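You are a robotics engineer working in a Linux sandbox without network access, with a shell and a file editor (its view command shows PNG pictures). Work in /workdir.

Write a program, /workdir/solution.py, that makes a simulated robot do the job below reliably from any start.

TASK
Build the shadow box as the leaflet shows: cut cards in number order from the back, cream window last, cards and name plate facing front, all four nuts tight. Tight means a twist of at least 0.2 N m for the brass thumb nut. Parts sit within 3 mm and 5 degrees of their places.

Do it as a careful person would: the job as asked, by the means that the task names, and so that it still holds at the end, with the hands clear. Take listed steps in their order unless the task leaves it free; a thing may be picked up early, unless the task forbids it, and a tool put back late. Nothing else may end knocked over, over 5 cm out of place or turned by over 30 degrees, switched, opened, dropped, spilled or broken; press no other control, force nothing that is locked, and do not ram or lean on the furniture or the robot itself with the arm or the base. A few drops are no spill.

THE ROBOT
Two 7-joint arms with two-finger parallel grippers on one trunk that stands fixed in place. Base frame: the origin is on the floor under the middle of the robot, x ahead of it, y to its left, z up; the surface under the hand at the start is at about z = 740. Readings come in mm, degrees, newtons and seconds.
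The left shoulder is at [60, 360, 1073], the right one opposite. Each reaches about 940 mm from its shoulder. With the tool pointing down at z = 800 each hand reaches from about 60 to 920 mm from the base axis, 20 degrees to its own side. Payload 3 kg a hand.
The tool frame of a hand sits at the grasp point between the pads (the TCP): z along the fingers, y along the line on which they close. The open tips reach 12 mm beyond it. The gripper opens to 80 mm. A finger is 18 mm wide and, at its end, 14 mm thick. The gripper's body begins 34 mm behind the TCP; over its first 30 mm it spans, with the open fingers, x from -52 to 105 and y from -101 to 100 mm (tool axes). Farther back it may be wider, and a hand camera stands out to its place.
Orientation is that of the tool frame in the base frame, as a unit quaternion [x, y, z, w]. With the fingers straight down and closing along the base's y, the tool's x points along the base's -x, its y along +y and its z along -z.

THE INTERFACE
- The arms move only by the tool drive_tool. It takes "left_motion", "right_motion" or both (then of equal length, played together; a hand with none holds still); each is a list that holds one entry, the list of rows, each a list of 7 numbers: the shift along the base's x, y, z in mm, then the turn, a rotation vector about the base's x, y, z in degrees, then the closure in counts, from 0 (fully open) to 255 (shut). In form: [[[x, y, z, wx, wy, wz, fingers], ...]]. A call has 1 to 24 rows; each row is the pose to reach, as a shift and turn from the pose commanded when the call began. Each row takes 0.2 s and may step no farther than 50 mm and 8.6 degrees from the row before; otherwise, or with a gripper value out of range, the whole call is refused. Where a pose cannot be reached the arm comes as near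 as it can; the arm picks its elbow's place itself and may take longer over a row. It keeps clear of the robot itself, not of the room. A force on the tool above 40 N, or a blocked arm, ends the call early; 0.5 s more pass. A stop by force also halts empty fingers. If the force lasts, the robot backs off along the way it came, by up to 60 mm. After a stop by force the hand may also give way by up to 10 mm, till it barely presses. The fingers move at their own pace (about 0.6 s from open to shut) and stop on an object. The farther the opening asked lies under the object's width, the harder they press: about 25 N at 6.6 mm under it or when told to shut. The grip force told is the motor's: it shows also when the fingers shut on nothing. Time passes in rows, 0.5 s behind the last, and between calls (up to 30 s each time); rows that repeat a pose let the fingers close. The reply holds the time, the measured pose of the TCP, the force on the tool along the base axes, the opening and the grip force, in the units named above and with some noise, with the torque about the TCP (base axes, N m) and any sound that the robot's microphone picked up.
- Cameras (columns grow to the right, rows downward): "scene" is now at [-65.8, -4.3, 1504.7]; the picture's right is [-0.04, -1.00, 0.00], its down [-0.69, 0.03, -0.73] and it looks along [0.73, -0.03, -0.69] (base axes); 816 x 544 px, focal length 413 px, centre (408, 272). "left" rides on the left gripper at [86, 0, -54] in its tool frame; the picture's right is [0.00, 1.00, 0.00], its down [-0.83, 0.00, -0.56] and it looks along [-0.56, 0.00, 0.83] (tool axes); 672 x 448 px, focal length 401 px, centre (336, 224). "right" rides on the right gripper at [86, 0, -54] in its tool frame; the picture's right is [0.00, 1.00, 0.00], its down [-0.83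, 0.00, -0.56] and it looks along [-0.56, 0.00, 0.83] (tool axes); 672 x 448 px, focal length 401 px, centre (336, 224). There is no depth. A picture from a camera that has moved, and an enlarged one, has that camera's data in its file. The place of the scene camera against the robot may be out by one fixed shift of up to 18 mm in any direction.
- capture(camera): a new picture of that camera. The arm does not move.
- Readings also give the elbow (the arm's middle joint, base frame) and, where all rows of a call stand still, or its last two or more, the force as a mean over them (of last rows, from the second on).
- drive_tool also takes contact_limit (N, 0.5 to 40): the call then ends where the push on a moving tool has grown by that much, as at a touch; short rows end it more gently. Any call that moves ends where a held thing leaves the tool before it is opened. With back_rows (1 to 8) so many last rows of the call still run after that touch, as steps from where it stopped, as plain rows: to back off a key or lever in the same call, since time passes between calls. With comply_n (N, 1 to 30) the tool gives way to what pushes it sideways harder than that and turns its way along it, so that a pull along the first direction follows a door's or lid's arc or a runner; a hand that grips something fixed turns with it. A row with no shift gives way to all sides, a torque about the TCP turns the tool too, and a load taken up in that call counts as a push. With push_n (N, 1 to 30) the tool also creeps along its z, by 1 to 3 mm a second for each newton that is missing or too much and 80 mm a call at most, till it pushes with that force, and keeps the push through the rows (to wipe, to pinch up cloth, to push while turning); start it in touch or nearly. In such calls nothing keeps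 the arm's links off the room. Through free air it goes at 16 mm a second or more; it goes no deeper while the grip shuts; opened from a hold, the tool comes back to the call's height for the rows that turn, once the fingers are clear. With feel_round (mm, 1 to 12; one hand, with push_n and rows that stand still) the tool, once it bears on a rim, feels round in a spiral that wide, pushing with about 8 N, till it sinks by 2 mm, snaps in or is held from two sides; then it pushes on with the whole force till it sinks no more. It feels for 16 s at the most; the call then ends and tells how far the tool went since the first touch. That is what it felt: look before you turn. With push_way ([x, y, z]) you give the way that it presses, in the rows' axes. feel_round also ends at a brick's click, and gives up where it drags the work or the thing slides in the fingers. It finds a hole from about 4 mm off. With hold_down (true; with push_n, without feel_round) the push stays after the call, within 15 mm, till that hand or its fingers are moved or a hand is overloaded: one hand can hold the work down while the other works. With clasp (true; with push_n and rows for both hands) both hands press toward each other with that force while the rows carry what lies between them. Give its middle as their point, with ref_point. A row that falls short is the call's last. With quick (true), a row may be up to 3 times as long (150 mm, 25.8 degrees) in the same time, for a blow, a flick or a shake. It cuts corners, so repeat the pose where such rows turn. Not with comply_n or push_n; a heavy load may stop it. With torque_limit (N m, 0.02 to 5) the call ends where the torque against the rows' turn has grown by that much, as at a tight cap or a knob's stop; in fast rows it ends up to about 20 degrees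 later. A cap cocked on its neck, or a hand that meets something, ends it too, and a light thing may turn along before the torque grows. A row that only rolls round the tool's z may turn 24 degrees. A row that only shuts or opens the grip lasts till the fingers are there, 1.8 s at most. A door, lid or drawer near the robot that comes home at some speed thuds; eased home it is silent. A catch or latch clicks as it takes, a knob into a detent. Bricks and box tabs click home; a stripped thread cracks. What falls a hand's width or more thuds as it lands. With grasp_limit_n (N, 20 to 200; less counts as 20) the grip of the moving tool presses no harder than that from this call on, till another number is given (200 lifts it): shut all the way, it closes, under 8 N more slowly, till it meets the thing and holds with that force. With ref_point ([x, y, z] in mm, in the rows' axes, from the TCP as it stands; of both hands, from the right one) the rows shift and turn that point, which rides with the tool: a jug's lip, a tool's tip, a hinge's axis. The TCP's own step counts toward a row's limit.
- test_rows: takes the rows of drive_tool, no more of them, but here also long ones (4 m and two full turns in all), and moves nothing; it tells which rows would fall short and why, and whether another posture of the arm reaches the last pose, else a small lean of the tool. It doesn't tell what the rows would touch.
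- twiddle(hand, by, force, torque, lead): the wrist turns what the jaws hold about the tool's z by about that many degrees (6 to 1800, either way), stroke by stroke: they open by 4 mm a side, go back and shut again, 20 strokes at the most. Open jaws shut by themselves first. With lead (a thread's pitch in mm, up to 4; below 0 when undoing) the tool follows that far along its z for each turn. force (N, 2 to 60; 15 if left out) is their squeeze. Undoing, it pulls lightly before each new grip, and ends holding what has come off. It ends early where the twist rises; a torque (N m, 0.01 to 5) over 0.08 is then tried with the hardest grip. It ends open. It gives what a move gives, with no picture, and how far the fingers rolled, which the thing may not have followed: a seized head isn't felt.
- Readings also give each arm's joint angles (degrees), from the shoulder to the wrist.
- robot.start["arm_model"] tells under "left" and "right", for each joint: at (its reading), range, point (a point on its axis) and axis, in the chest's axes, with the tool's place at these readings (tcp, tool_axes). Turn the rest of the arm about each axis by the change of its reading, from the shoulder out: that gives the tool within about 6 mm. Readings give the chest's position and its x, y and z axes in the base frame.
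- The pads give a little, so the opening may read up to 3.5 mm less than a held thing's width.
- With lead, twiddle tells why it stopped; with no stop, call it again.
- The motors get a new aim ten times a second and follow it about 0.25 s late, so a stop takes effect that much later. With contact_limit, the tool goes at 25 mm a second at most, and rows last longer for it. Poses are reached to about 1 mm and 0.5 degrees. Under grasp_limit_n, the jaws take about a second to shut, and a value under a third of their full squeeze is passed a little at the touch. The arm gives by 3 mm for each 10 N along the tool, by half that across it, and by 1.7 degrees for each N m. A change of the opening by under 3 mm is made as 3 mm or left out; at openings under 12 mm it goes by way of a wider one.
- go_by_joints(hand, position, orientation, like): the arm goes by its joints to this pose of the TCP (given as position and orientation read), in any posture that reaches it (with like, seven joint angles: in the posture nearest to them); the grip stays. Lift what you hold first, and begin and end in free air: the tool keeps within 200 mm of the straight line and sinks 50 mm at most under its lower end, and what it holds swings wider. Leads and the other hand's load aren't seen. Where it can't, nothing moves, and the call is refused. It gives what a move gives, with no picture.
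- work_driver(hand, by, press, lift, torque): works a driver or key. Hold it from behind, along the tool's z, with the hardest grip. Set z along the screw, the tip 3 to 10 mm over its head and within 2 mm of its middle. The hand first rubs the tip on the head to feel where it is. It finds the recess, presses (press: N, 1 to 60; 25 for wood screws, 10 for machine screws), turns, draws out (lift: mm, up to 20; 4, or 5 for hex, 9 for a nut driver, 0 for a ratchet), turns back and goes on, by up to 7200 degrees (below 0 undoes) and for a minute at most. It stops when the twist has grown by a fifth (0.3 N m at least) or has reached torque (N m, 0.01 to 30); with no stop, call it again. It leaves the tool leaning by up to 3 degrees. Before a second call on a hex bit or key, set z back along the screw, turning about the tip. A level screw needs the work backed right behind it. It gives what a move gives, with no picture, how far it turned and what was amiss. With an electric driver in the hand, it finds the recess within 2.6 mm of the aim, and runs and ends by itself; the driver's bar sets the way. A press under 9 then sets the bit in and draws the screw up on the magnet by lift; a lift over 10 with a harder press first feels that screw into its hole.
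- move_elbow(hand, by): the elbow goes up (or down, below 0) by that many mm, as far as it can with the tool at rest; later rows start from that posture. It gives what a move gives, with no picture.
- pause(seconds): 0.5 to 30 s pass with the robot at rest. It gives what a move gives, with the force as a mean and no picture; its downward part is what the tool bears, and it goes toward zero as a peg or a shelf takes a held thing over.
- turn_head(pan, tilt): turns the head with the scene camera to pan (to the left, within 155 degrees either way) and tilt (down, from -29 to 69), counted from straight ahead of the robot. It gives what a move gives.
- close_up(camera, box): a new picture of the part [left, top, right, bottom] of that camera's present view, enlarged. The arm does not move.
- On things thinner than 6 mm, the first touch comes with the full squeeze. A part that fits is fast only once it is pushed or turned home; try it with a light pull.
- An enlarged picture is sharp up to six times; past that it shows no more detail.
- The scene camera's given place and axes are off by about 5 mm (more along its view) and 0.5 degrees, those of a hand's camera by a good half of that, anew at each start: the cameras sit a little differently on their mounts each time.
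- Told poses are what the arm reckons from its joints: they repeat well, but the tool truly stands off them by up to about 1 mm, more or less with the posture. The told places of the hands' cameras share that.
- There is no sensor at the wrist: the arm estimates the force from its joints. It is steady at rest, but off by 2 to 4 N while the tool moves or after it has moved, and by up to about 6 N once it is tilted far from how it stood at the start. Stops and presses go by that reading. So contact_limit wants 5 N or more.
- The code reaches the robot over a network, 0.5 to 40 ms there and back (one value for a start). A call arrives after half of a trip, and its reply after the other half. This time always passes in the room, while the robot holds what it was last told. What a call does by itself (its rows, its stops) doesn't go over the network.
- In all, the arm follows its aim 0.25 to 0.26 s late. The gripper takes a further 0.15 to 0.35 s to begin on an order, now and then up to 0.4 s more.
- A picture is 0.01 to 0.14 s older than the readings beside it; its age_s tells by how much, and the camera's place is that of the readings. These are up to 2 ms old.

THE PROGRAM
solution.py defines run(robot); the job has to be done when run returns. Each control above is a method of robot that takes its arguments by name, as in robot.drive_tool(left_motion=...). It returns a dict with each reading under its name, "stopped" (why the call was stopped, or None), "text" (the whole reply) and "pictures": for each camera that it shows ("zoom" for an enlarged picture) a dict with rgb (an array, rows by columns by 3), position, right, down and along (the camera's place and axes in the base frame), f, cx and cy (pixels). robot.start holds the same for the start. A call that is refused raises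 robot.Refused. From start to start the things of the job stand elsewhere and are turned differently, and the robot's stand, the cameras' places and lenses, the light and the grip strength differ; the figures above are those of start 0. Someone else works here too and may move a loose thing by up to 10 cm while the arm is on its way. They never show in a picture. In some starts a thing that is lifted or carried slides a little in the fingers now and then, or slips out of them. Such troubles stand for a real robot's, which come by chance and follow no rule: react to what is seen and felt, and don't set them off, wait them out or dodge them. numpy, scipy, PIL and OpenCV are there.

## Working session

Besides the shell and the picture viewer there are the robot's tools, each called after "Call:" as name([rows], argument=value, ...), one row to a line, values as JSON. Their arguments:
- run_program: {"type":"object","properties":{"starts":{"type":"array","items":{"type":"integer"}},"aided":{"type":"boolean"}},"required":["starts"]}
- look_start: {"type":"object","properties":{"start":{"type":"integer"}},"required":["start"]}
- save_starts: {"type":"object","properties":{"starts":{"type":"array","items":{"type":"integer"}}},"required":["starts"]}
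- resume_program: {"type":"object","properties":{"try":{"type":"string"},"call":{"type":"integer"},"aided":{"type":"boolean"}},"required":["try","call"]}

Start 0 reads:
time: 0.0
left_position: [498.9, 340.4, 1078.8]
left_orientation: [0.001, 1.0, 0.0, 0.0]
left_ft_force: [0.0, 0.0, 0.0]
left_moment: [0.0, 0.0, 0.0]
left_gripper_width: 80.0
left_gripper_force: 0.0
left_joint angles: [1.5, -19.0, 1.0, 137.8, 0.4, 61.2, 2.1]
left_elbow: [35.0, 359.0, 1399.1]
right_position: [609.8, -115.2, 1094.6]
right_orientation: [0.0, 1.0, 0.0, 0.0]
right_ft_force: [0.0, 0.0, 0.0]
right_moment: [0.0, 0.0, 0.0]
right_gripper_width: 80.0
right_gripper_force: 0.1
right_joint angles: [19.5, 8.4, 4.7, 104.3, -0.8, 67.3, 24.5]
right_elbow: [178.1, -311.0, 1374.0]
chest position: [-0.0, 0.2, 1073.1]
chest axes: [[1.0, 0.0, 0.0], [0.0, 1.0, 0.0], [0.0, 0.0, 1.0]]
head pan, tilt: [-2.5, 43.3]
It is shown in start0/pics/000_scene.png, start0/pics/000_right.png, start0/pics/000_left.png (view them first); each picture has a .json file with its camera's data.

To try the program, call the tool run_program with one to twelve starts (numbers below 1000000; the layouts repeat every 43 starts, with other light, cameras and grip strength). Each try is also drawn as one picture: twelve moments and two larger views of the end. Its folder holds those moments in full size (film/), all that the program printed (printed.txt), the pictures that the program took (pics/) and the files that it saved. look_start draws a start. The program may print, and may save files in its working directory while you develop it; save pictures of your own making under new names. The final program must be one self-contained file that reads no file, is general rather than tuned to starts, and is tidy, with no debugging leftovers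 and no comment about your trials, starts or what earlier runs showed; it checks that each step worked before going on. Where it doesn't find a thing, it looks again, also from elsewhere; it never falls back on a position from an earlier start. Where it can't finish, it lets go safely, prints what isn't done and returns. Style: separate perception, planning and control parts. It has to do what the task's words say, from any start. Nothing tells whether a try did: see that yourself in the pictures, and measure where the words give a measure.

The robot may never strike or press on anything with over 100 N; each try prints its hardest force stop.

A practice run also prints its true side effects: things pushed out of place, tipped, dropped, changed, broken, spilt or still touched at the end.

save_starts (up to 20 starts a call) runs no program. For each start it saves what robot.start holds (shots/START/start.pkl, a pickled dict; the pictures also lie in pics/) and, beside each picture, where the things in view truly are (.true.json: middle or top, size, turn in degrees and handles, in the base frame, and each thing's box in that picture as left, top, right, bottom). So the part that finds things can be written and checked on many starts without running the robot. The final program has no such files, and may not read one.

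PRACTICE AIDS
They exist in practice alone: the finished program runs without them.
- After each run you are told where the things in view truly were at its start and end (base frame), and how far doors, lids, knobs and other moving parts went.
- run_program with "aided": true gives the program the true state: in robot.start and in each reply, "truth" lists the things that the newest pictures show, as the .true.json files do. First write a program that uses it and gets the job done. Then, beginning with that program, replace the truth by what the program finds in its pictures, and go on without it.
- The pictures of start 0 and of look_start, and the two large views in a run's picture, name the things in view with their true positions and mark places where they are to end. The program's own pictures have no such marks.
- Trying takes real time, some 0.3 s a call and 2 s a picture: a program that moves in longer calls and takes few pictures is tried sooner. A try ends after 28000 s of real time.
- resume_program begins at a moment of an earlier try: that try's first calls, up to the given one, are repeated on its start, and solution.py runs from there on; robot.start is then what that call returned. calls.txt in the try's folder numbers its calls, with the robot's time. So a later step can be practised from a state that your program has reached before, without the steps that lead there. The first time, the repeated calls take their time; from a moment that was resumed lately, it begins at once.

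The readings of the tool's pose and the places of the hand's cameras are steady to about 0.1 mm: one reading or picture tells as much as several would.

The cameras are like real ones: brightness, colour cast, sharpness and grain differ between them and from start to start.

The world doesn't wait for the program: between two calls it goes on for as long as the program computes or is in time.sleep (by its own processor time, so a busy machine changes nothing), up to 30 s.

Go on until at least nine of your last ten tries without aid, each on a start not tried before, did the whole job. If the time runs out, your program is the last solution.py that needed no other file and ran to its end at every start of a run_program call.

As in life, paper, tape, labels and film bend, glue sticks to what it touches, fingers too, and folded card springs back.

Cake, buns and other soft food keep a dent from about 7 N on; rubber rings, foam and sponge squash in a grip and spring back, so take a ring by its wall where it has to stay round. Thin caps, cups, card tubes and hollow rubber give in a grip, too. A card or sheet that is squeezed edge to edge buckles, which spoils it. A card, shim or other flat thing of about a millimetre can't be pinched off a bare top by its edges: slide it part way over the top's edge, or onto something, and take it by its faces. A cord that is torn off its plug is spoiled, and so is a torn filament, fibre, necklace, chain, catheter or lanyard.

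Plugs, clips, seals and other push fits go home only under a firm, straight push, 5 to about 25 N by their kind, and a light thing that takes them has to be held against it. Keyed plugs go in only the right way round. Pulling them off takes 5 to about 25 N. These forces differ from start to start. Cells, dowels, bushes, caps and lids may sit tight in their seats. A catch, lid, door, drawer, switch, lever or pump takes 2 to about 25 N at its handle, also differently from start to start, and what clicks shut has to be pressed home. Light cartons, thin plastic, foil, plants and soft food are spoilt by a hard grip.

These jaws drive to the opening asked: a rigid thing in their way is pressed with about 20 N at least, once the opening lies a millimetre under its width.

```bash
cd /workdir; ls -laR . | head -50; cat start0/pics/*.json; nproc; free -g; python3 -V
```

```text
.:
total 16
drwxr-xr-x  4 agent agent 4096 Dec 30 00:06 .
drwxr-xr-x 22 root  root  4096 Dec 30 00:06 ..
drwxr-xr-x  2 agent agent 4096 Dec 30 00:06 pics
drwxr-xr-x  3 agent agent 4096 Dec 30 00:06 start0

./pics:
total 8
drwxr-xr-x 2 agent agent 4096 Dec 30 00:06 .
drwxr-xr-x 4 agent agent 4096 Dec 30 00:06 ..

./start0:
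total 12
drwxr-xr-x 3 agent agent 4096 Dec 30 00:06 .
drwxr-xr-x 4 agent agent 4096 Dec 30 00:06 ..
drwxr-xr-x 2 agent agent 4096 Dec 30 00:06 pics

./start0/pics:
total 1400
drwxr-xr-x 2 agent agent   4096 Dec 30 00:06 .
drwxr-xr-x 3 agent agent   4096 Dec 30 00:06 ..
-rw-r--r-- 1 agent agent    194 Jan  1  1970 000_left.json
-rw-r--r-- 1 agent agent 434278 Jan  1  1970 000_left.png
-rw-r--r-- 1 agent agent    194 Jan  1  1970 000_right.json
-rw-r--r-- 1 agent agent 451061 Jan  1  1970 000_right.png
-rw-r--r-- 1 agent agent    195 Jan  1  1970 000_scene.json
-rw-r--r-- 1 agent agent 516270 Jan  1  1970 000_scene.png
{"position": [411.9, 341.6, 1132.6], "right": [0.0026, 1.0, 0.0005], "down": [0.8267, -0.0025, 0.5626], "along": [0.5626, -0.0011, -0.8268], "f": 401.4, "cx": 336.0, "cy": 224.0, "age_s": 0.039}{"position": [523.8, -115.2, 1149.8], "right": [0.0004, 1.0, 0.0013], "down": [0.8268, -0.0011, 0.5624], "along": [0.5624, 0.0008, -0.8269], "f": 401.4, "cx": 336.0, "cy": 224.0, "age_s": 0.037}{"position": [-65.8, -4.3, 1504.7], "right": [-0.043, -0.9991, 0.0], "down": [-0.6855, 0.0295, -0.7275], "along": [0.7268, -0.0313, -0.6861], "f": 413.1, "cx": 408.0, "cy": 272.0, "age_s": 0.044}2
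               total        used        free      shared  buff/cache   available
Mem:               3           0           3           0           0           3
Swap:              0           0           0
Python 3.13.15
```

View /workdir/start0/pics/000_scene.png

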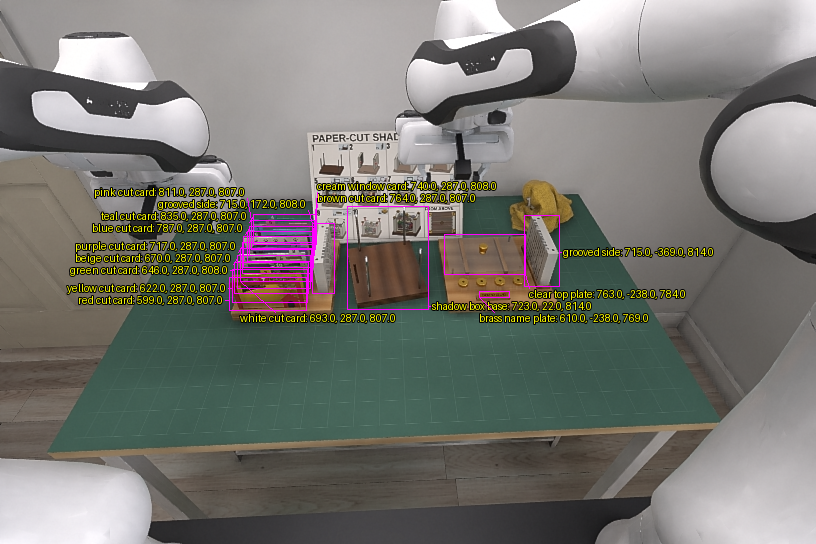

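View /workdir/start0/pics/000_right.png

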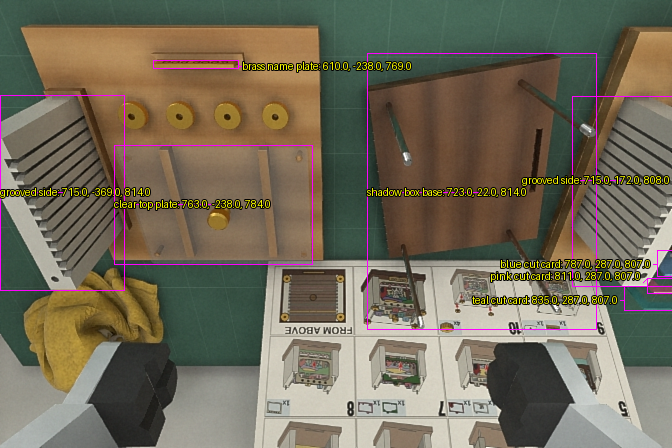

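View /workdir/start0/pics/000_left.png

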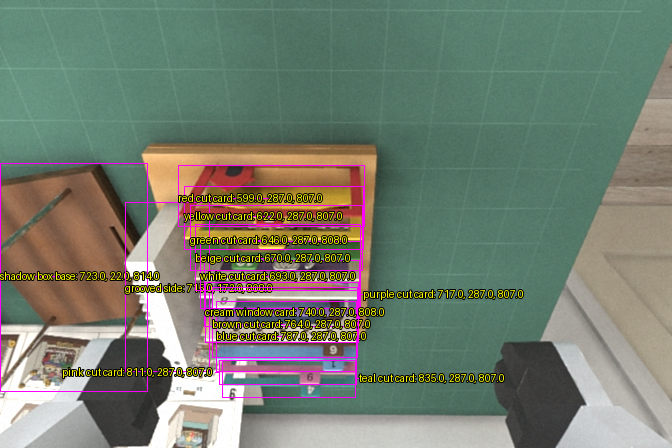

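Call:
save_starts(starts=[0,1,2,3,4,5,6,7,8,9,10,11,12,13,14,15,16,17,18,19])

```text
shots/0: start.pkl, pics/000_scene.true.json, pics/000_right.true.json, pics/000_left.true.json
shots/1: start.pkl, pics/000_scene.true.json, pics/000_right.true.json, pics/000_left.true.json
shots/2: start.pkl, pics/000_scene.true.json, pics/000_right.true.json, pics/000_left.true.json
shots/3: start.pkl, pics/000_scene.true.json, pics/000_right.true.json, pics/000_left.true.json
shots/4: start.pkl, pics/000_scene.true.json, pics/000_right.true.json, pics/000_left.true.json
shots/5: start.pkl, pics/000_scene.true.json, pics/000_right.true.json, pics/000_left.true.json
shots/6: start.pkl, pics/000_scene.true.json, pics/000_right.true.json, pics/000_left.true.json
shots/7: start.pkl, pics/000_scene.true.json, pics/000_right.true.json, pics/000_left.true.json
shots/8: start.pkl, pics/000_scene.true.json, pics/000_right.true.json, pics/000_left.true.json
shots/9: start.pkl, pics/000_scene.true.json, pics/000_right.true.json, pics/000_left.true.json
shots/10: start.pkl, pics/000_scene.true.json, pics/000_right.true.json, pics/000_left.true.json
shots/11: start.pkl, pics/000_scene.true.json, pics/000_right.true.json, pics/000_left.true.json
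shots/12: start.pkl, pics/000_scene.true.json, pics/000_right.true.json, pics/000_left.true.json
shots/13: start.pkl, pics/000_scene.true.json, pics/000_right.true.json, pics/000_left.true.json
shots/14: start.pkl, pics/000_scene.true.json, pics/000_right.true.json, pics/000_left.true.json
shots/15: start.pkl, pics/000_scene.true.json, pics/000_right.true.json, pics/000_left.true.json
shots/16: start.pkl, pics/000_scene.true.json, pics/000_right.true.json, pics/000_left.true.json
shots/17: start.pkl, pics/000_scene.true.json, pics/000_right.true.json, pics/000_left.true.json
shots/18: start.pkl, pics/000_scene.true.json, pics/000_right.true.json, pics/000_left.true.json
shots/19: start.pkl, pics/000_scene.true.json, pics/000_right.true.json, pics/000_left.true.json
```

Call:
look_start(start=1)

```text
time: 0.0
left_position: [543.0, 185.3, 1051.0]
left_orientation: [0.0, 1.0, 0.0, 0.0]
left_ft_force: [0.0, 0.0, 0.0]
left_moment: [0.0, 0.0, 0.0]
left_gripper_width: 80.0
left_gripper_force: 0.1
left_joint angles: [14.6, -4.6, 5.1, 127.0, 0.5, 57.5, 19.5]
left_elbow: [113.1, 338.1, 1395.0]
right_position: [575.6, -287.8, 988.8]
right_orientation: [0.001, 1.0, 0.0, 0.001]
right_ft_force: [0.0, 0.0, 0.0]
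right_moment: [0.0, 0.0, 0.0]
right_gripper_width: 80.0
right_gripper_force: 0.1
right_joint angles: [5.5, 1.3, 2.5, 130.0, -0.1, 48.6, 8.1]
right_elbow: [149.0, -348.0, 1386.8]
chest position: [-0.1, 0.1, 1073.1]
chest axes: [[1.0, 0.0, 0.0], [0.0, 1.0, 0.0], [0.0, 0.0, 1.0]]
head pan, tilt: [-10.9, 44.1]
pictures: runs/002_start1/pics/000_scene.png, runs/002_start1/pics/000_right.png, runs/002_start1/pics/000_left.png
```

```bash
cd /workdir; cat shots/0/pics/000_scene.true.json; echo; python3 -c "
import pickle
s=pickle.load(open('shots/0/start.pkl','rb'))
for k,v in s.items():
    if k=='pictures':
        for c,p in v.items(): print(c,{a:(b if a!='rgb' else b.shape) for a,b in p.items()})
    else: print(k,v)
"; pip list 2>/dev/null
```

```text
{"time_s": 0.0, "things": [{"name": "shadow box base", "centre": [723.0, 22.0, 814.0], "size": [206.0, 176.0, 149.0], "yaw": -170.0, "tilt": 0, "foot_top_z": [740.0, 889.0], "box": [347, 206, 428, 309]}, {"name": "grooved side", "centre": [715.0, 172.0, 808.0], "size": [24.0, 150.0, 112.0], "yaw": 90.0, "tilt": 0, "foot_top_z": [752.0, 864.0], "box": [312, 223, 334, 293]}, {"name": "grooved side", "centre": [715.0, -369.0, 814.0], "size": [24.0, 150.0, 112.0], "yaw": -90.0, "tilt": 0, "foot_top_z": [758.0, 870.0], "box": [524, 215, 559, 286]}, {"name": "blue cut card", "centre": [787.0, 287.0, 807.0], "size": [154.0, 2.0, 111.0], "yaw": -90.0, "tilt": 2, "foot_top_z": [752.0, 863.0], "box": [249, 226, 314, 255]}, {"name": "yellow cut card", "centre": [622.0, 287.0, 807.0], "size": [154.0, 2.0, 111.0], "yaw": -90.0, "tilt": 2, "foot_top_z": [752.0, 863.0], "box": [232, 269, 307, 302]}, {"name": "purple cut card", "centre": [717.0, 287.0, 807.0], "size": [154.0, 2.0, 111.0], "yaw": -90.0, "tilt": 2, "foot_top_z": [752.0, 863.0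], "box": [242, 242, 312, 273]}, {"name": "teal cut card", "centre": [835.0, 287.0, 807.0], "size": [154.0, 2.0, 111.0], "yaw": -90.0, "tilt": 2, "foot_top_z": [752.0, 863.0], "box": [253, 214, 316, 244]}, {"name": "beige cut card", "centre": [670.0, 287.0, 807.0], "size": [154.0, 2.0, 111.0], "yaw": -90.0, "tilt": 2, "foot_top_z": [752.0, 863.0], "box": [237, 255, 310, 288]}, {"name": "brown cut card", "centre": [764.0, 287.0, 807.0], "size": [154.0, 2.0, 111.0], "yaw": -90.0, "tilt": 2, "foot_top_z": [752.0, 863.0], "box": [247, 231, 313, 261]}, {"name": "red cut card", "centre": [599.0, 287.0, 807.0], "size": [154.0, 2.0, 111.0], "yaw": -90.0, "tilt": 2, "foot_top_z": [752.0, 863.0], "box": [229, 277, 306, 310]}, {"name": "white cut card", "centre": [693.0, 287.0, 807.0], "size": [154.0, 2.0, 111.0], "yaw": -90.0, "tilt": 2, "foot_top_z": [752.0, 863.0], "box": [240, 248, 311, 281]}, {"name": "pink cut card", "centre": [811.0, 287.0, 807.0], "size": [154.0, 2.0, 111.0], "yaw": -90.0, "tilt": 2, "foot_top_z": [752.0, 863.0], "box": [251, 220, 315, 249]}, {"name": "green cut card", "centre": [646.0, 287.0, 808.0], "size": [154.0, 2.0, 111.0], "yaw": -90.0, "tilt": 2, "foot_top_z": [752.0, 863.0], "box": [234, 262, 308, 293]}, {"name": "cream window card", "centre": [740.0, 287.0, 808.0], "size": [154.0, 2.0, 111.0], "yaw": -90.0, "tilt": 1, "foot_top_z": [752.0, 863.0], "box": [243, 236, 313, 267]}, {"name": "clear top plate", "centre": [763.0, -238.0, 784.0], "size": [192.0, 150.0, 28.0], "yaw": -90.0, "tilt": 0, "foot_top_z": [770.0, 798.0], "box": [444, 234, 525, 274]}, {"name": "brass name plate", "centre": [610.0, -238.0, 769.0], "size": [70.0, 3.0, 22.0], "yaw": -90.0, "tilt": 0, "foot_top_z": [758.0, 780.0], "box": [479, 291, 509, 297]}]}
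stopped None
text time: 0.0
left_position: [498.9, 340.4, 1078.8]
left_orientation: [0.001, 1.0, 0.0, 0.0]
left_ft_force: [0.0, 0.0, 0.0]
left_moment: [0.0, 0.0, 0.0]
left_gripper_width: 80.0
left_gripper_force: 0.0
left_joint angles: [1.5, -19.0, 1.0, 137.8, 0.4, 61.2, 2.1]
left_elbow: [35.0, 359.0, 1399.1]
right_position: [609.8, -115.2, 1094.6]
right_orientation: [0.0, 1.0, 0.0, 0.0]
right_ft_force: [0.0, 0.0, 0.0]
right_moment: [0.0, 0.0, 0.0]
right_gripper_width: 80.0
right_gripper_force: 0.1
right_joint angles: [19.5, 8.4, 4.7, 104.3, -0.8, 67.3, 24.5]
right_elbow: [178.1, -311.0, 1374.0]
chest position: [-0.0, 0.2, 1073.1]
chest axes: [[1.0, 0.0, 0.0], [0.0, 1.0, 0.0], [0.0, 0.0, 1.0]]
head pan, tilt: [-2.5, 43.3]
time 0.0
left_position [498.9, 340.4, 1078.8]
left_orientation [0.001, 1.0, 0.0, 0.0]
left_ft_force [0.0, 0.0, 0.0]
left_moment [0.0, 0.0, 0.0]
left_gripper_width 80.0
left_gripper_force 0.0
left_joint angles [1.5, -19.0, 1.0, 137.8, 0.4, 61.2, 2.1]
left_elbow [35.0, 359.0, 1399.1]
right_position [609.8, -115.2, 1094.6]
right_orientation [0.0, 1.0, 0.0, 0.0]
right_ft_force [0.0, 0.0, 0.0]
right_moment [0.0, 0.0, 0.0]
right_gripper_width 80.0
right_gripper_force 0.1
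right_joint angles [19.5, 8.4, 4.7, 104.3, -0.8, 67.3, 24.5]
right_elbow [178.1, -311.0, 1374.0]
chest position [-0.0, 0.2, 1073.1]
chest axes [[1.0, 0.0, 0.0], [0.0, 1.0, 0.0], [0.0, 0.0, 1.0]]
head pan, tilt [-2.5, 43.3]
scene {'position': array([ -65.8,   -4.3, 1504.7]), 'right': array([-0.043 , -0.9991,  0.    ]), 'down': array([-0.6855,  0.0295, -0.7275]), 'along': array([ 0.7268, -0.0313, -0.6861]), 'f': 413.1, 'cx': 408.0, 'cy': 272.0, 'age_s': 0.044, 'rgb': (544, 816, 3)}
right {'position': array([ 523.8, -115.2, 1149.8]), 'right': array([4.0e-04, 1.0e+00, 1.3e-03]), 'down': array([ 0.8268, -0.0011,  0.5624]), 'along': array([ 5.624e-01,  8.000e-04, -8.269e-01]), 'f': 401.4, 'cx': 336.0, 'cy': 224.0, 'age_s': 0.037, 'rgb': (448, 672, 3)}
left {'position': array([ 411.9,  341.6, 1132.6]), 'right': array([2.6e-03, 1.0e+00, 5.0e-04]), 'down': array([ 0.8267, -0.0025,  0.5626]), 'along': array([ 0.5626, -0.0011, -0.8268]), 'f': 401.4, 'cx': 336.0, 'cy': 224.0, 'age_s': 0.039, 'rgb': (448, 672, 3)}
arm_model {'left': {'at': [1.5, -19.03, 0.98, 137.82, 0.41, 61.19, 2.12], 'range': [[-164.0, 164.0], [-99.0, 99.0], [-164.0, 164.0], [6.0, 174.0], [-164.0, 164.0], [-33.0, 179.0], [-209.0, 119.0]], 'point': [[60.0, 360.0, 0.0], [60.0, 360.0, 0.0], [-43.0, 362.7, 298.7], [34.9, 359.2, 325.6], [410.9, 343.9, 212.9], [410.9, 343.9, 212.9], [498.8, 340.4, 105.9]], 'axis': [[0.0, 0.0, -1.0], [0.0262, 0.9997, 0.0], [0.3259, -0.0086, -0.9454], [0.0424, 0.9991, 0.0056], [-0.8756, 0.0345, 0.4818], [0.039, 0.9992, -0.0007], [-0.0001, 0.0007, 1.0]], 'slides': [False, False, False, False, False, False, False], 'tcp': [498.8, 340.4, 5.9], 'tool_axes': [[-1.0, 0.0019, -0.0001], [0.0019, 1.0, -0.0007], [0.0001, -0.0007, -1.0]]}, 'right': {'at': [19.54, 8.43, 4.74, 104.28, -0.75, 67.3, 24.5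], 'range': [[-164.0, 164.0], [-99.0, 99.0], [-164.0, 164.0], [6.0, 174.0], [-164.0, 164.0], [-33.0, 179.0], [-209.0, 119.0]], 'point': [[60.0, -360.0, 0.0], [60.0, -360.0, 0.0], [103.7, -344.5, 312.6], [178.0, -310.9, 300.5], [529.8, -151.7, 228.5], [529.8, -151.7, 228.5], [609.9, -115.1, 121.5]], 'axis': [[0.0, 0.0, 1.0], [-0.3344, 0.9424, 0.0], [0.1382, 0.0491, 0.9892], [-0.4103, 0.9119, 0.0121], [0.8395, 0.3828, -0.3857], [-0.4149, 0.9099, 0.0], [0.0001, 0.0001, -1.0]], 'slides': [False, False, False, False, False, False, False], 'tcp': [609.9, -115.1, 21.5], 'tool_axes': [[-1.0, -0.0002, -0.0001], [-0.0002, 1.0, 0.0001], [0.0001, 0.0001, -1.0]]}}
```

View /workdir/runs/002_start1/pics/000_scene.png

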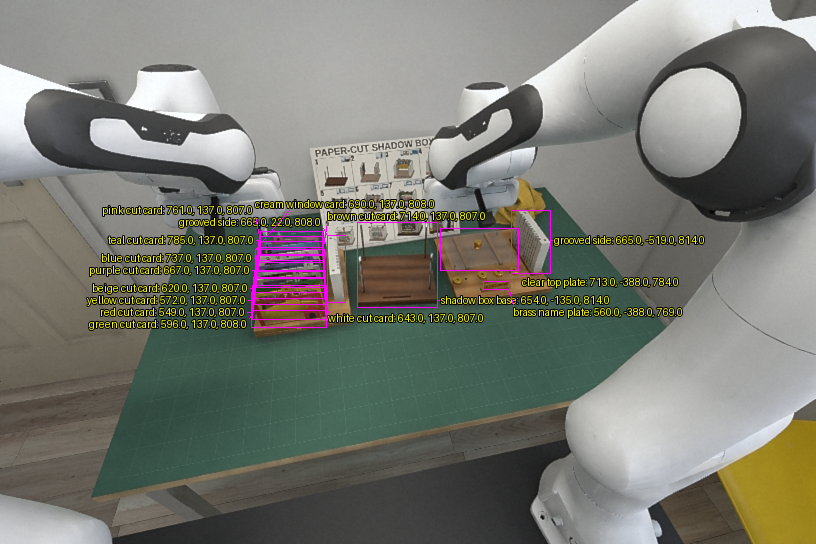

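Call:
save_starts(starts=[20,21,22,23,24,25,26,27,28,29,30,31,32,33,34,35,36,37,38,39])

```text
shots/20: start.pkl, pics/000_scene.true.json, pics/000_right.true.json, pics/000_left.true.json
shots/21: start.pkl, pics/000_scene.true.json, pics/000_right.true.json, pics/000_left.true.json
shots/22: start.pkl, pics/000_scene.true.json, pics/000_right.true.json, pics/000_left.true.json
shots/23: start.pkl, pics/000_scene.true.json, pics/000_right.true.json, pics/000_left.true.json
shots/24: start.pkl, pics/000_scene.true.json, pics/000_right.true.json, pics/000_left.true.json
shots/25: start.pkl, pics/000_scene.true.json, pics/000_right.true.json, pics/000_left.true.json
shots/26: start.pkl, pics/000_scene.true.json, pics/000_right.true.json, pics/000_left.true.json
shots/27: start.pkl, pics/000_scene.true.json, pics/000_right.true.json, pics/000_left.true.json
shots/28: start.pkl, pics/000_scene.true.json, pics/000_right.true.json, pics/000_left.true.json
shots/29: start.pkl, pics/000_scene.true.json, pics/000_right.true.json, pics/000_left.true.json
shots/30: start.pkl, pics/000_scene.true.json, pics/000_right.true.json, pics/000_left.true.json
shots/31: start.pkl, pics/000_scene.true.json, pics/000_right.true.json, pics/000_left.true.json
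shots/32: start.pkl, pics/000_scene.true.json, pics/000_right.true.json, pics/000_left.true.json
shots/33: start.pkl, pics/000_scene.true.json, pics/000_right.true.json, pics/000_left.true.json
shots/34: start.pkl, pics/000_scene.true.json, pics/000_right.true.json, pics/000_left.true.json
shots/35: start.pkl, pics/000_scene.true.json, pics/000_right.true.json, pics/000_left.true.json
shots/36: start.pkl, pics/000_scene.true.json, pics/000_right.true.json, pics/000_left.true.json
shots/37: start.pkl, pics/000_scene.true.json, pics/000_right.true.json, pics/000_left.true.json
shots/38: start.pkl, pics/000_scene.true.json, pics/000_right.true.json, pics/000_left.true.json
shots/39: start.pkl, pics/000_scene.true.json, pics/000_right.true.json, pics/000_left.true.json
```

```bash
cd /workdir; cat > tab.py <<'E'
import json,glob,pickle,os
for s in range(43):
    if not os.path.exists(f'shots/{s}'): continue
    T={}
    for c in ['scene','left','right']:
        for t in json.load(open(f'shots/{s}/pics/000_{c}.true.json'))['things']:
            T[(t['name'],tuple(t['centre']))]=t
    st=pickle.load(open(f'shots/{s}/start.pkl','rb'))
    out=[]
    cards=[]
    for (n,c),t in T.items():
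        if 'card' in n: cards.append((c[0],c[1],n.split()[0],t['yaw']))
        else: out.append(f"{n.split()[-1][:5]}{[int(x) for x in c]}@{t['yaw']:.0f}")
    cards.sort()
    print(s,' '.join(out))
    print('     ',cards[0][:2],cards[-1][:2],' '.join(f"{c[2]}{'' if c[3]==-90 else c[3]}" for c in cards), st['head pan, tilt'])
E
python3 tab.py
```

```text
0 base[723, 22, 814]@-170 side[715, 172, 808]@90 side[715, -369, 814]@-90 plate[763, -238, 784]@-90 plate[610, -238, 769]@-90
      (599.0, 287.0) (835.0, 287.0) red yellow green beige white purple cream brown blue pink teal [-2.5, 43.3]
1 base[654, -135, 814]@-98 side[665, 22, 808]@90 side[665, -519, 814]@-90 plate[713, -388, 784]@-90 plate[560, -388, 769]@-90
      (549.0, 137.0) (785.0, 137.0) red yellow green beige white purple cream brown blue pink teal [-10.9, 44.1]
2 base[719, 9, 814]@-92 side[715, 172, 808]@90 side[714, -374, 814]@-89 plate[759, -242, 784]@-89 plate[606, -245, 769]@-89
      (599.0, 287.0) (835.0, 287.0) red yellow green beige white purple cream brown blue pink teal [1.3, 42.0]
3 base[760, -83, 814]@-89 side[765, 72, 808]@90 side[765, -469, 814]@-90 plate[813, -338, 784]@-90 plate[660, -338, 769]@-90
      (649.0, 187.0) (885.0, 187.0) red yellow green beige white purple cream brown blue pink teal [-5.6, 41.2]
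4 base[611, -90, 814]@6 side[665, 72, 808]@90 side[665, -469, 814]@-90 plate[713, -338, 784]@-90 plate[560, -338, 769]@-90
      (549.0, 187.0) (785.0, 187.0) red yellow green beige white purple cream brown blue pink teal [-3.8, 44.3]
5 base[738, -18, 814]@5 side[765, 122, 808]@90 side[765, -419, 814]@-90 plate[813, -288, 784]@-90 plate[660, -288, 769]@-90
      (649.0, 237.0) (885.0, 237.0) red yellow green beige white purple cream brown blue pink teal [-0.5, 41.7]
6 base[677, -104, 814]@-89 side[665, 72, 808]@90 side[665, -469, 814]@-90 plate[713, -338, 784]@-90 plate[560, -338, 769]@-90
      (549.0, 187.0) (785.0, 187.0) red yellow green beige white purple cream brown blue pink teal [-5.5, 44.4]
7 base[665, -193, 814]@-85 side[665, -28, 808]@90 side[665, -569, 814]@-90 plate[713, -438, 784]@-90 plate[560, -438, 769]@-90
      (549.0, 87.0) (785.0, 87.0) red yellow green beige white purple cream brown blue pink teal [-17.3, 46.5]
8 base[727, -148, 814]@-84 side[715, 22, 808]@90 side[715, -519, 814]@-90 plate[763, -388, 784]@-90 plate[610, -388, 769]@-90
      (599.0, 137.0) (835.0, 137.0) red yellow green beige white purple cream brown blue pink teal [-12.5, 43.8]
9 base[732, -112, 814]@2 side[715, 22, 808]@90 side[711, -515, 814]@-90 plate[759, -384, 784]@-90 plate[606, -384, 769]@-90
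      (599.0, 137.0) (835.0, 137.0) red yellow green beige white purple cream brown blue pink teal [-7.3, 34.3]
10 base[713, -42, 814]@84 side[765, 122, 808]@90 side[765, -419, 814]@-90 plate[813, -288, 784]@-90 plate[660, -288, 769]@-90
      (649.0, 237.0) (885.0, 237.0) red yellow green beige white purple cream brown blue pink teal [-3.5, 41.9]
11 base[763, -103, 814]@-88 side[765, 72, 808]@90 side[762, -474, 814]@-91 plate[811, -343, 784]@-91 plate[658, -342, 769]@-91
      (649.0, 187.0) (885.0, 187.0) red yellow green beige white purple cream brown blue pink teal [-6.4, 43.2]
12 base[704, -109, 814]@-176 side[715, 72, 808]@90 side[715, -469, 814]@-90 plate[763, -338, 784]@-90 plate[610, -338, 769]@-90
      (599.0, 187.0) (835.0, 187.0) red yellow green beige white purple cream brown blue pink teal [-15.7, 34.5]
13 base[640, -81, 814]@-13 side[665, 72, 808]@90 side[665, -469, 814]@-90 plate[713, -338, 784]@-90 plate[560, -338, 769]@-90
      (549.0, 187.0) (785.0, 187.0) red yellow green beige white purple cream brown blue pink teal [-7.2, 44.0]
14 base[664, -85, 814]@-7 side[715, 72, 808]@90 side[714, -465, 814]@-89 plate[759, -333, 784]@-89 plate[606, -336, 769]@-89
      (599.0, 187.0) (835.0, 187.0) red yellow green beige white purple cream brown blue pink teal [-8.1, 44.1]
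15 base[639, -88, 814]@84 side[715, 72, 808]@90 side[715, -469, 814]@-90 plate[763, -338, 784]@-90 plate[610, -338, 769]@-90
      (599.0, 187.0) (835.0, 187.0) red yellow green beige white purple cream brown blue pink teal [-4.6, 44.1]
16 base[669, -84, 814]@-81 side[665, 72, 808]@90 side[665, -469, 814]@-90 plate[713, -338, 784]@-90 plate[560, -338, 769]@-90
      (549.0, 187.0) (785.0, 187.0) red yellow green beige white purple cream brown blue pink teal [-5.1, 43.9]
17 base[761, -135, 814]@-81 side[765, 22, 808]@90 side[765, -519, 814]@-90 plate[813, -388, 784]@-90 plate[660, -388, 769]@-90
      (649.0, 137.0) (885.0, 137.0) red yellow green beige white purple cream brown blue pink teal [-8.0, 42.7]
18 base[747, 12, 814]@-162 side[815, 172, 808]@90 side[815, -369, 814]@-90 plate[863, -238, 784]@-90 plate[710, -238, 769]@-90
      (699.0, 287.0) (935.0, 287.0) red yellow green beige white purple cream brown blue pink teal [2.8, 43.0]
19 base[707, 5, 814]@-97 side[715, 172, 808]@90 side[715, -369, 814]@-90 plate[763, -238, 784]@-90 plate[610, -238, 769]@-90
      (599.0, 287.0) (835.0, 287.0) red yellow green beige white purple cream brown blue pink teal [1.0, 42.5]
20 base[699, -138, 814]@-98 side[715, 22, 808]@90 side[715, -519, 814]@-90 plate[763, -388, 784]@-90 plate[610, -388, 769]@-90
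      (599.0, 137.0) (835.0, 137.0) red yellow green beige white purple cream brown blue pink teal [-6.0, 42.5]
21 base[597, 3, 814]@80 side[665, 172, 808]@90 side[665, -369, 814]@-90 plate[713, -238, 784]@-90 plate[560, -238, 769]@-90
      (549.0, 287.0) (785.0, 287.0) red yellow green beige white purple cream brown blue pink teal [-3.0, 45.9]
22 base[777, 13, 814]@-92 side[765, 172, 808]@90 side[765, -369, 814]@-90 plate[813, -238, 784]@-90 plate[660, -238, 769]@-90
      (649.0, 287.0) (885.0, 287.0) red yellow green beige white purple cream brown blue pink teal [2.0, 40.8]
23 base[661, -135, 814]@16 side[665, 22, 808]@90 side[665, -519, 814]@-90 plate[713, -388, 784]@-90 plate[560, -388, 769]@-90
      (549.0, 137.0) (785.0, 137.0) red yellow green beige white purple cream brown blue pink teal [-9.5, 44.3]
24 base[652, -35, 814]@88 side[715, 122, 808]@90 side[715, -419, 814]@-90 plate[763, -288, 784]@-90 plate[610, -288, 769]@-90
      (599.0, 237.0) (835.0, 237.0) red yellow green beige white purple cream brown blue pink teal [-4.2, 44.3]
25 base[612, -184, 814]@164 side[665, -28, 808]@90 side[665, -569, 814]@-90 plate[713, -438, 784]@-90 plate[560, -438, 769]@-90
      (549.0, 87.0) (785.0, 87.0) red yellow green beige white purple cream brown blue pink teal [-15.2, 45.9]
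26 base[664, -204, 814]@-171 side[665, -28, 808]@90 side[665, -569, 814]@-90 plate[713, -438, 784]@-90 plate[560, -438, 769]@-90
      (549.0, 87.0) (785.0, 87.0) red yellow green beige white purple cream brown blue pink teal [-27.6, 33.9]
27 base[627, -109, 814]@0 side[665, 72, 808]@90 side[665, -469, 814]@-90 plate[713, -338, 784]@-90 plate[560, -338, 769]@-90
      (549.0, 187.0) (785.0, 187.0) red yellow green beige white purple cream brown blue pink teal [-4.1, 44.7]
28 base[693, -142, 814]@-100 side[765, 22, 808]@90 side[765, -519, 814]@-90 plate[813, -388, 784]@-90 plate[660, -388, 769]@-90
      (649.0, 137.0) (885.0, 137.0) red yellow green beige white purple cream brown blue pink teal [-19.5, 38.8]
29 base[673, -30, 814]@-12 side[715, 122, 808]@90 side[715, -419, 814]@-90 plate[763, -288, 784]@-90 plate[610, -288, 769]@-90
      (599.0, 237.0) (835.0, 237.0) red yellow green beige white purple cream brown blue pink teal [0.8, 44.1]
30 base[710, -61, 814]@8 side[715, 122, 808]@90 side[713, -446, 814]@-90 plate[762, -315, 784]@-90 plate[609, -315, 769]@-90
      (599.0, 237.0) (835.0, 237.0) red yellow green beige white purple cream brown blue pink teal [-3.1, 41.8]
31 base[757, -200, 814]@-92 side[765, -28, 808]@90 side[765, -569, 814]@-90 plate[813, -438, 784]@-90 plate[660, -438, 769]@-90
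      (649.0, 87.0) (885.0, 87.0) red yellow green beige white purple cream brown blue pink teal [-8.2, 42.0]
32 base[723, -24, 814]@-91 side[715, 122, 808]@90 side[715, -419, 814]@-90 plate[763, -288, 784]@-90 plate[610, -288, 769]@-90
      (599.0, 237.0) (835.0, 237.0) red yellow green beige white purple cream brown blue pink teal [-17.0, 35.9]
33 base[701, -139, 814]@95 side[765, 22, 808]@90 side[765, -519, 814]@-90 plate[813, -388, 784]@-90 plate[660, -388, 769]@-90
      (649.0, 137.0) (885.0, 137.0) red yellow green beige white purple cream brown blue pink teal [-9.8, 43.4]
34 base[670, -108, 814]@167 side[715, 72, 808]@90 side[715, -469, 814]@-90 plate[763, -338, 784]@-90 plate[610, -338, 769]@-90
      (599.0, 187.0) (835.0, 187.0) red yellow green beige white purple cream brown blue pink teal [-5.7, 43.9]
35 base[647, -138, 814]@-79 side[665, 22, 808]@90 side[665, -519, 814]@-90 plate[713, -388, 784]@-90 plate[560, -388, 769]@-90
      (549.0, 137.0) (785.0, 137.0) red yellow green beige white purple cream brown blue pink teal [-7.6, 43.5]
36 base[700, -37, 814]@-100 side[715, 122, 808]@90 side[715, -419, 814]@-90 plate[763, -288, 784]@-90 plate[610, -288, 769]@-90
      (599.0, 237.0) (835.0, 237.0) red yellow green beige white purple cream brown blue pink teal [-6.0, 42.8]
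37 base[720, 21, 814]@-2 side[715, 172, 808]@90 side[715, -369, 814]@-90 plate[763, -238, 784]@-90 plate[610, -238, 769]@-90
      (599.0, 287.0) (835.0, 287.0) red yellow green beige white purple cream brown blue pink teal [-6.8, 31.7]
38 base[713, -90, 814]@99 side[715, 72, 808]@90 side[715, -469, 814]@-90 plate[763, -338, 784]@-90 plate[610, -338, 769]@-90
      (599.0, 187.0) (835.0, 187.0) red yellow green beige white purple cream brown blue pink teal [-6.7, 41.8]
39 base[637, -152, 814]@-179 side[715, 22, 808]@90 side[715, -519, 814]@-90 plate[763, -388, 784]@-90 plate[610, -388, 769]@-90
      (599.0, 137.0) (835.0, 137.0) red yellow green beige white purple cream brown blue pink teal [-12.4, 44.8]
```

```bash
cd /workdir; cat > lib0.py <<'E'
import numpy as np, cv2, os, pickle, json
from scipy.spatial.transform import Rotation as Rot
DOWN=np.array([[-1.,0,0],[0,1,0],[0,0,-1]])
def Rz(a): return Rot.from_euler('z',a,degrees=True).as_matrix()
def Ry(a): return Rot.from_euler('y',a,degrees=True).as_matrix()
def Rx(a): return Rot.from_euler('x',a,degrees=True).as_matrix()
class H:
    def __init__(s,robot):
        s.r=robot; s.last=robot.start; s.g={'left':0,'right':0}
        s.cmd={h:s.pose(h) for h in ('left','right')}
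    def pose(s,h):
        return np.array(s.last[h+'_position'],float),Rot.from_quat(s.last[h+'_orientation']).as_matrix()
    def go(s,h,p=None,R=None,g=None,step=45,astep=8,hold=1,**kw):
        p0,R0=s.cmd[h]
        p=p0 if p is None else np.array(p,float); R=R0 if R is None else R
        if g is not None: s.g[h]=g
        rv=Rot.from_matrix(R@R0.T).as_rotvec(degrees=True)
        n=int(max(1,np.ceil(np.linalg.norm(p-p0)/step),np.ceil(np.linalg.norm(rv)/astep)))
        i=0
        while i<n:
            m=min(n-i,24-hold)
            rows=[[*map(float,(p-p0)*(k+1)/n),*map(float,rv*(k+1)/n),s.g[h]] for k in range(m)]
            rows+= [rows[-1]]*hold
            s.last=s.r.drive_tool(**{h+'_motion':[rows]},**kw)
            i+=m
            if s.last['stopped']:
                print('STOP',s.last['stopped']); s.cmd[h]=s.pose(h); return s.last
        s.cmd[h]=(p,R)
        e=s.pose(h)[0]-p
        if np.linalg.norm(e)>2: print('short',h,e.round(1),s.last['text'])
        return s.last
    def save(s,name,pic):
        cv2.imwrite(name+'.png',pic['rgb'][:,:,::-1]); 
        json.dump({k:(v.tolist() if hasattr(v,'tolist') else v) for k,v in pic.items() if k!='rgb'},open(name+'.json','w'))
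    def cap(s,cam,name=None):
        r=s.r.capture(camera=cam); pic=r['pictures'][cam]
        if name: s.save(name,pic)
        return pic
    def zoom(s,cam,box,name=None):
        r=s.r.close_up(camera=cam,box=[int(b) for b in box]); pic=r['pictures']['zoom']
        if name: s.save(name,pic)
        return pic
E
cat > solution.py <<'E'
import sys,os
sys.path.insert(0,'/workdir')
from lib0 import *
def run(robot):
    print(os.getcwd())
    h=H(robot)
    r=h.go('right',[500,-400,1100]); print(r['text']); print(r.keys(), r['pictures'].keys())
    h.go('left',[450,450,1100])
    h.cap('scene','s0')
    h.zoom('scene',[295,125,475,245],'leaf')
    h.zoom('scene',[300,125,400,190],'leaf1')
    h.zoom('scene',[380,125,480,190],'leaf2')
    h.zoom('scene',[300,180,400,245],'leaf3')
    h.zoom('scene',[380,180,480,245],'leaf4')
    h.zoom('scene',[215,205,355,325],'rack')
    h.zoom('scene',[325,205,465,325],'base')
    h.zoom('scene',[430,205,570,325],'tray')
E
```

```text
(no output)
```

Call:
run_program(starts=[0])

```text
start 0: the program ran to its end; ended at 4 s after 11 calls; force stops 0; side effects: none; picture: runs/004_start0/film.png
truly, at the start (base frame, mm): shadow box base middle [723.0, 22.0, 814.0], turned -170.0 degrees; grooved side middle [715.0, 172.0, 808.0], turned 90.0 degrees; grooved side middle [715.0, -369.0, 814.0], turned -90.0 degrees; blue cut card middle [787.0, 287.0, 807.0], turned -90.0 degrees; yellow cut card middle [622.0, 287.0, 807.0], turned -90.0 degrees; purple cut card middle [717.0, 287.0, 807.0], turned -90.0 degrees; teal cut card middle [835.0, 287.0, 807.0], turned -90.0 degrees; beige cut card middle [670.0, 287.0, 807.0], turned -90.0 degrees; brown cut card middle [764.0, 287.0, 807.0], turned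 -90.0 degrees; red cut card middle [599.0, 287.0, 807.0], turned -90.0 degrees; white cut card middle [693.0, 287.0, 807.0], turned -90.0 degrees; pink cut card middle [811.0, 287.0, 807.0], turned -90.0 degrees; green cut card middle [646.0, 287.0, 808.0], turned -90.0 degrees; cream window card middle [740.0, 287.0, 808.0], turned -90.0 degrees; clear top plate middle [763.0, -238.0, 784.0], turned -90.0 degrees; brass name plate middle [610.0, -238.0, 769.0], turned -90.0 degrees
truly, at the end (base frame, mm): shadow box base middle [723.0, 22.0, 814.0], turned -170.0 degrees; grooved side middle [715.0, 172.0, 808.0], turned 90.0 degrees; grooved side middle [715.0, -369.0, 814.0], turned -90.0 degrees; blue cut card middle [787.0, 287.0, 807.0], turned -90.0 degrees; yellow cut card middle [622.0, 287.0, 807.0], turned -90.0 degrees; purple cut card middle [717.0, 287.0, 807.0], turned -90.0 degrees; teal cut card middle [835.0, 287.0, 807.0], turned -90.0 degrees; beige cut card middle [670.0, 287.0, 807.0], turned -90.0 degrees; brown cut card middle [764.0, 287.0, 807.0], turned -90.0 degrees; red cut card middle [599.0, 287.0, 807.0], turned -90.0 degrees; white cut card middle [693.0, 287.0, 807.0], turned -90.0 degrees; pink cut card middle [811.0, 287.0, 807.0], turned -90.0 degrees; green cut card middle [646.0, 287.0, 808.0], turned -90.0 degrees; cream window card middle [740.0, 287.0, 808.0], turned -90.0 degrees; clear top plate middle [763.0, -238.0, 784.0], turned -90.0 degrees; brass name plate middle [610.0, -238.0, 769.0], turned -90.0 degrees
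/workdir/runs/004_start0
time: 2.3
left_position: [499.2, 340.3, 1078.8]
left_orientation: [0.001, 1.0, 0.0, 0.0]
left_ft_force: [0.2, 0.4, 0.7]
left_moment: [0.0, 0.1, 0.06]
left_gripper_width: 80.0
left_gripper_force: 0.0
left_joint angles: [1.5, -19.0, 1.0, 137.8, 0.4, 61.2, 2.1]
left_elbow: [35.0, 359.0, 1399.1]
right_position: [500.2, -400.1, 1099.8]
right_orientation: [0.0, 1.0, 0.0, 0.0]
right_ft_force: [-0.8, 0.5, -0.2]
right_moment: [-0.13, 0.02, -0.04]
right_gripper_width: 80.0
right_gripper_force: 0.1
right_joint angles: [5.5, -19.9, -9.9, 135.1, -3.7, 64.5, -2.2]
right_elbow: [30.2, -376.9, 1398.0]
right joints allow a turn about the tool's z of: [130.0, -250.0]
chest position: [-0.0, 0.2, 1073.1]
chest axes: [[1.0, -0.0001, 0.0], [0.0001, 1.0, 0.0], [0.0, 0.0, 1.0]]
head pan, tilt: [-2.5, 43.3]
dict_keys(['stopped', 'text', 'time', 'left_position', 'left_orientation', 'left_ft_force', 'left_moment', 'left_gripper_width', 'left_gripper_force', 'left_joint angles', 'left_elbow', 'right_position', 'right_orientation', 'right_ft_force', 'right_moment', 'right_gripper_width', 'right_gripper_force', 'right_joint angles', 'right_elbow', "right joints allow a turn about the tool's z of", 'chest position', 'chest axes', 'head pan, tilt', 'pictures']) dict_keys([])
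```

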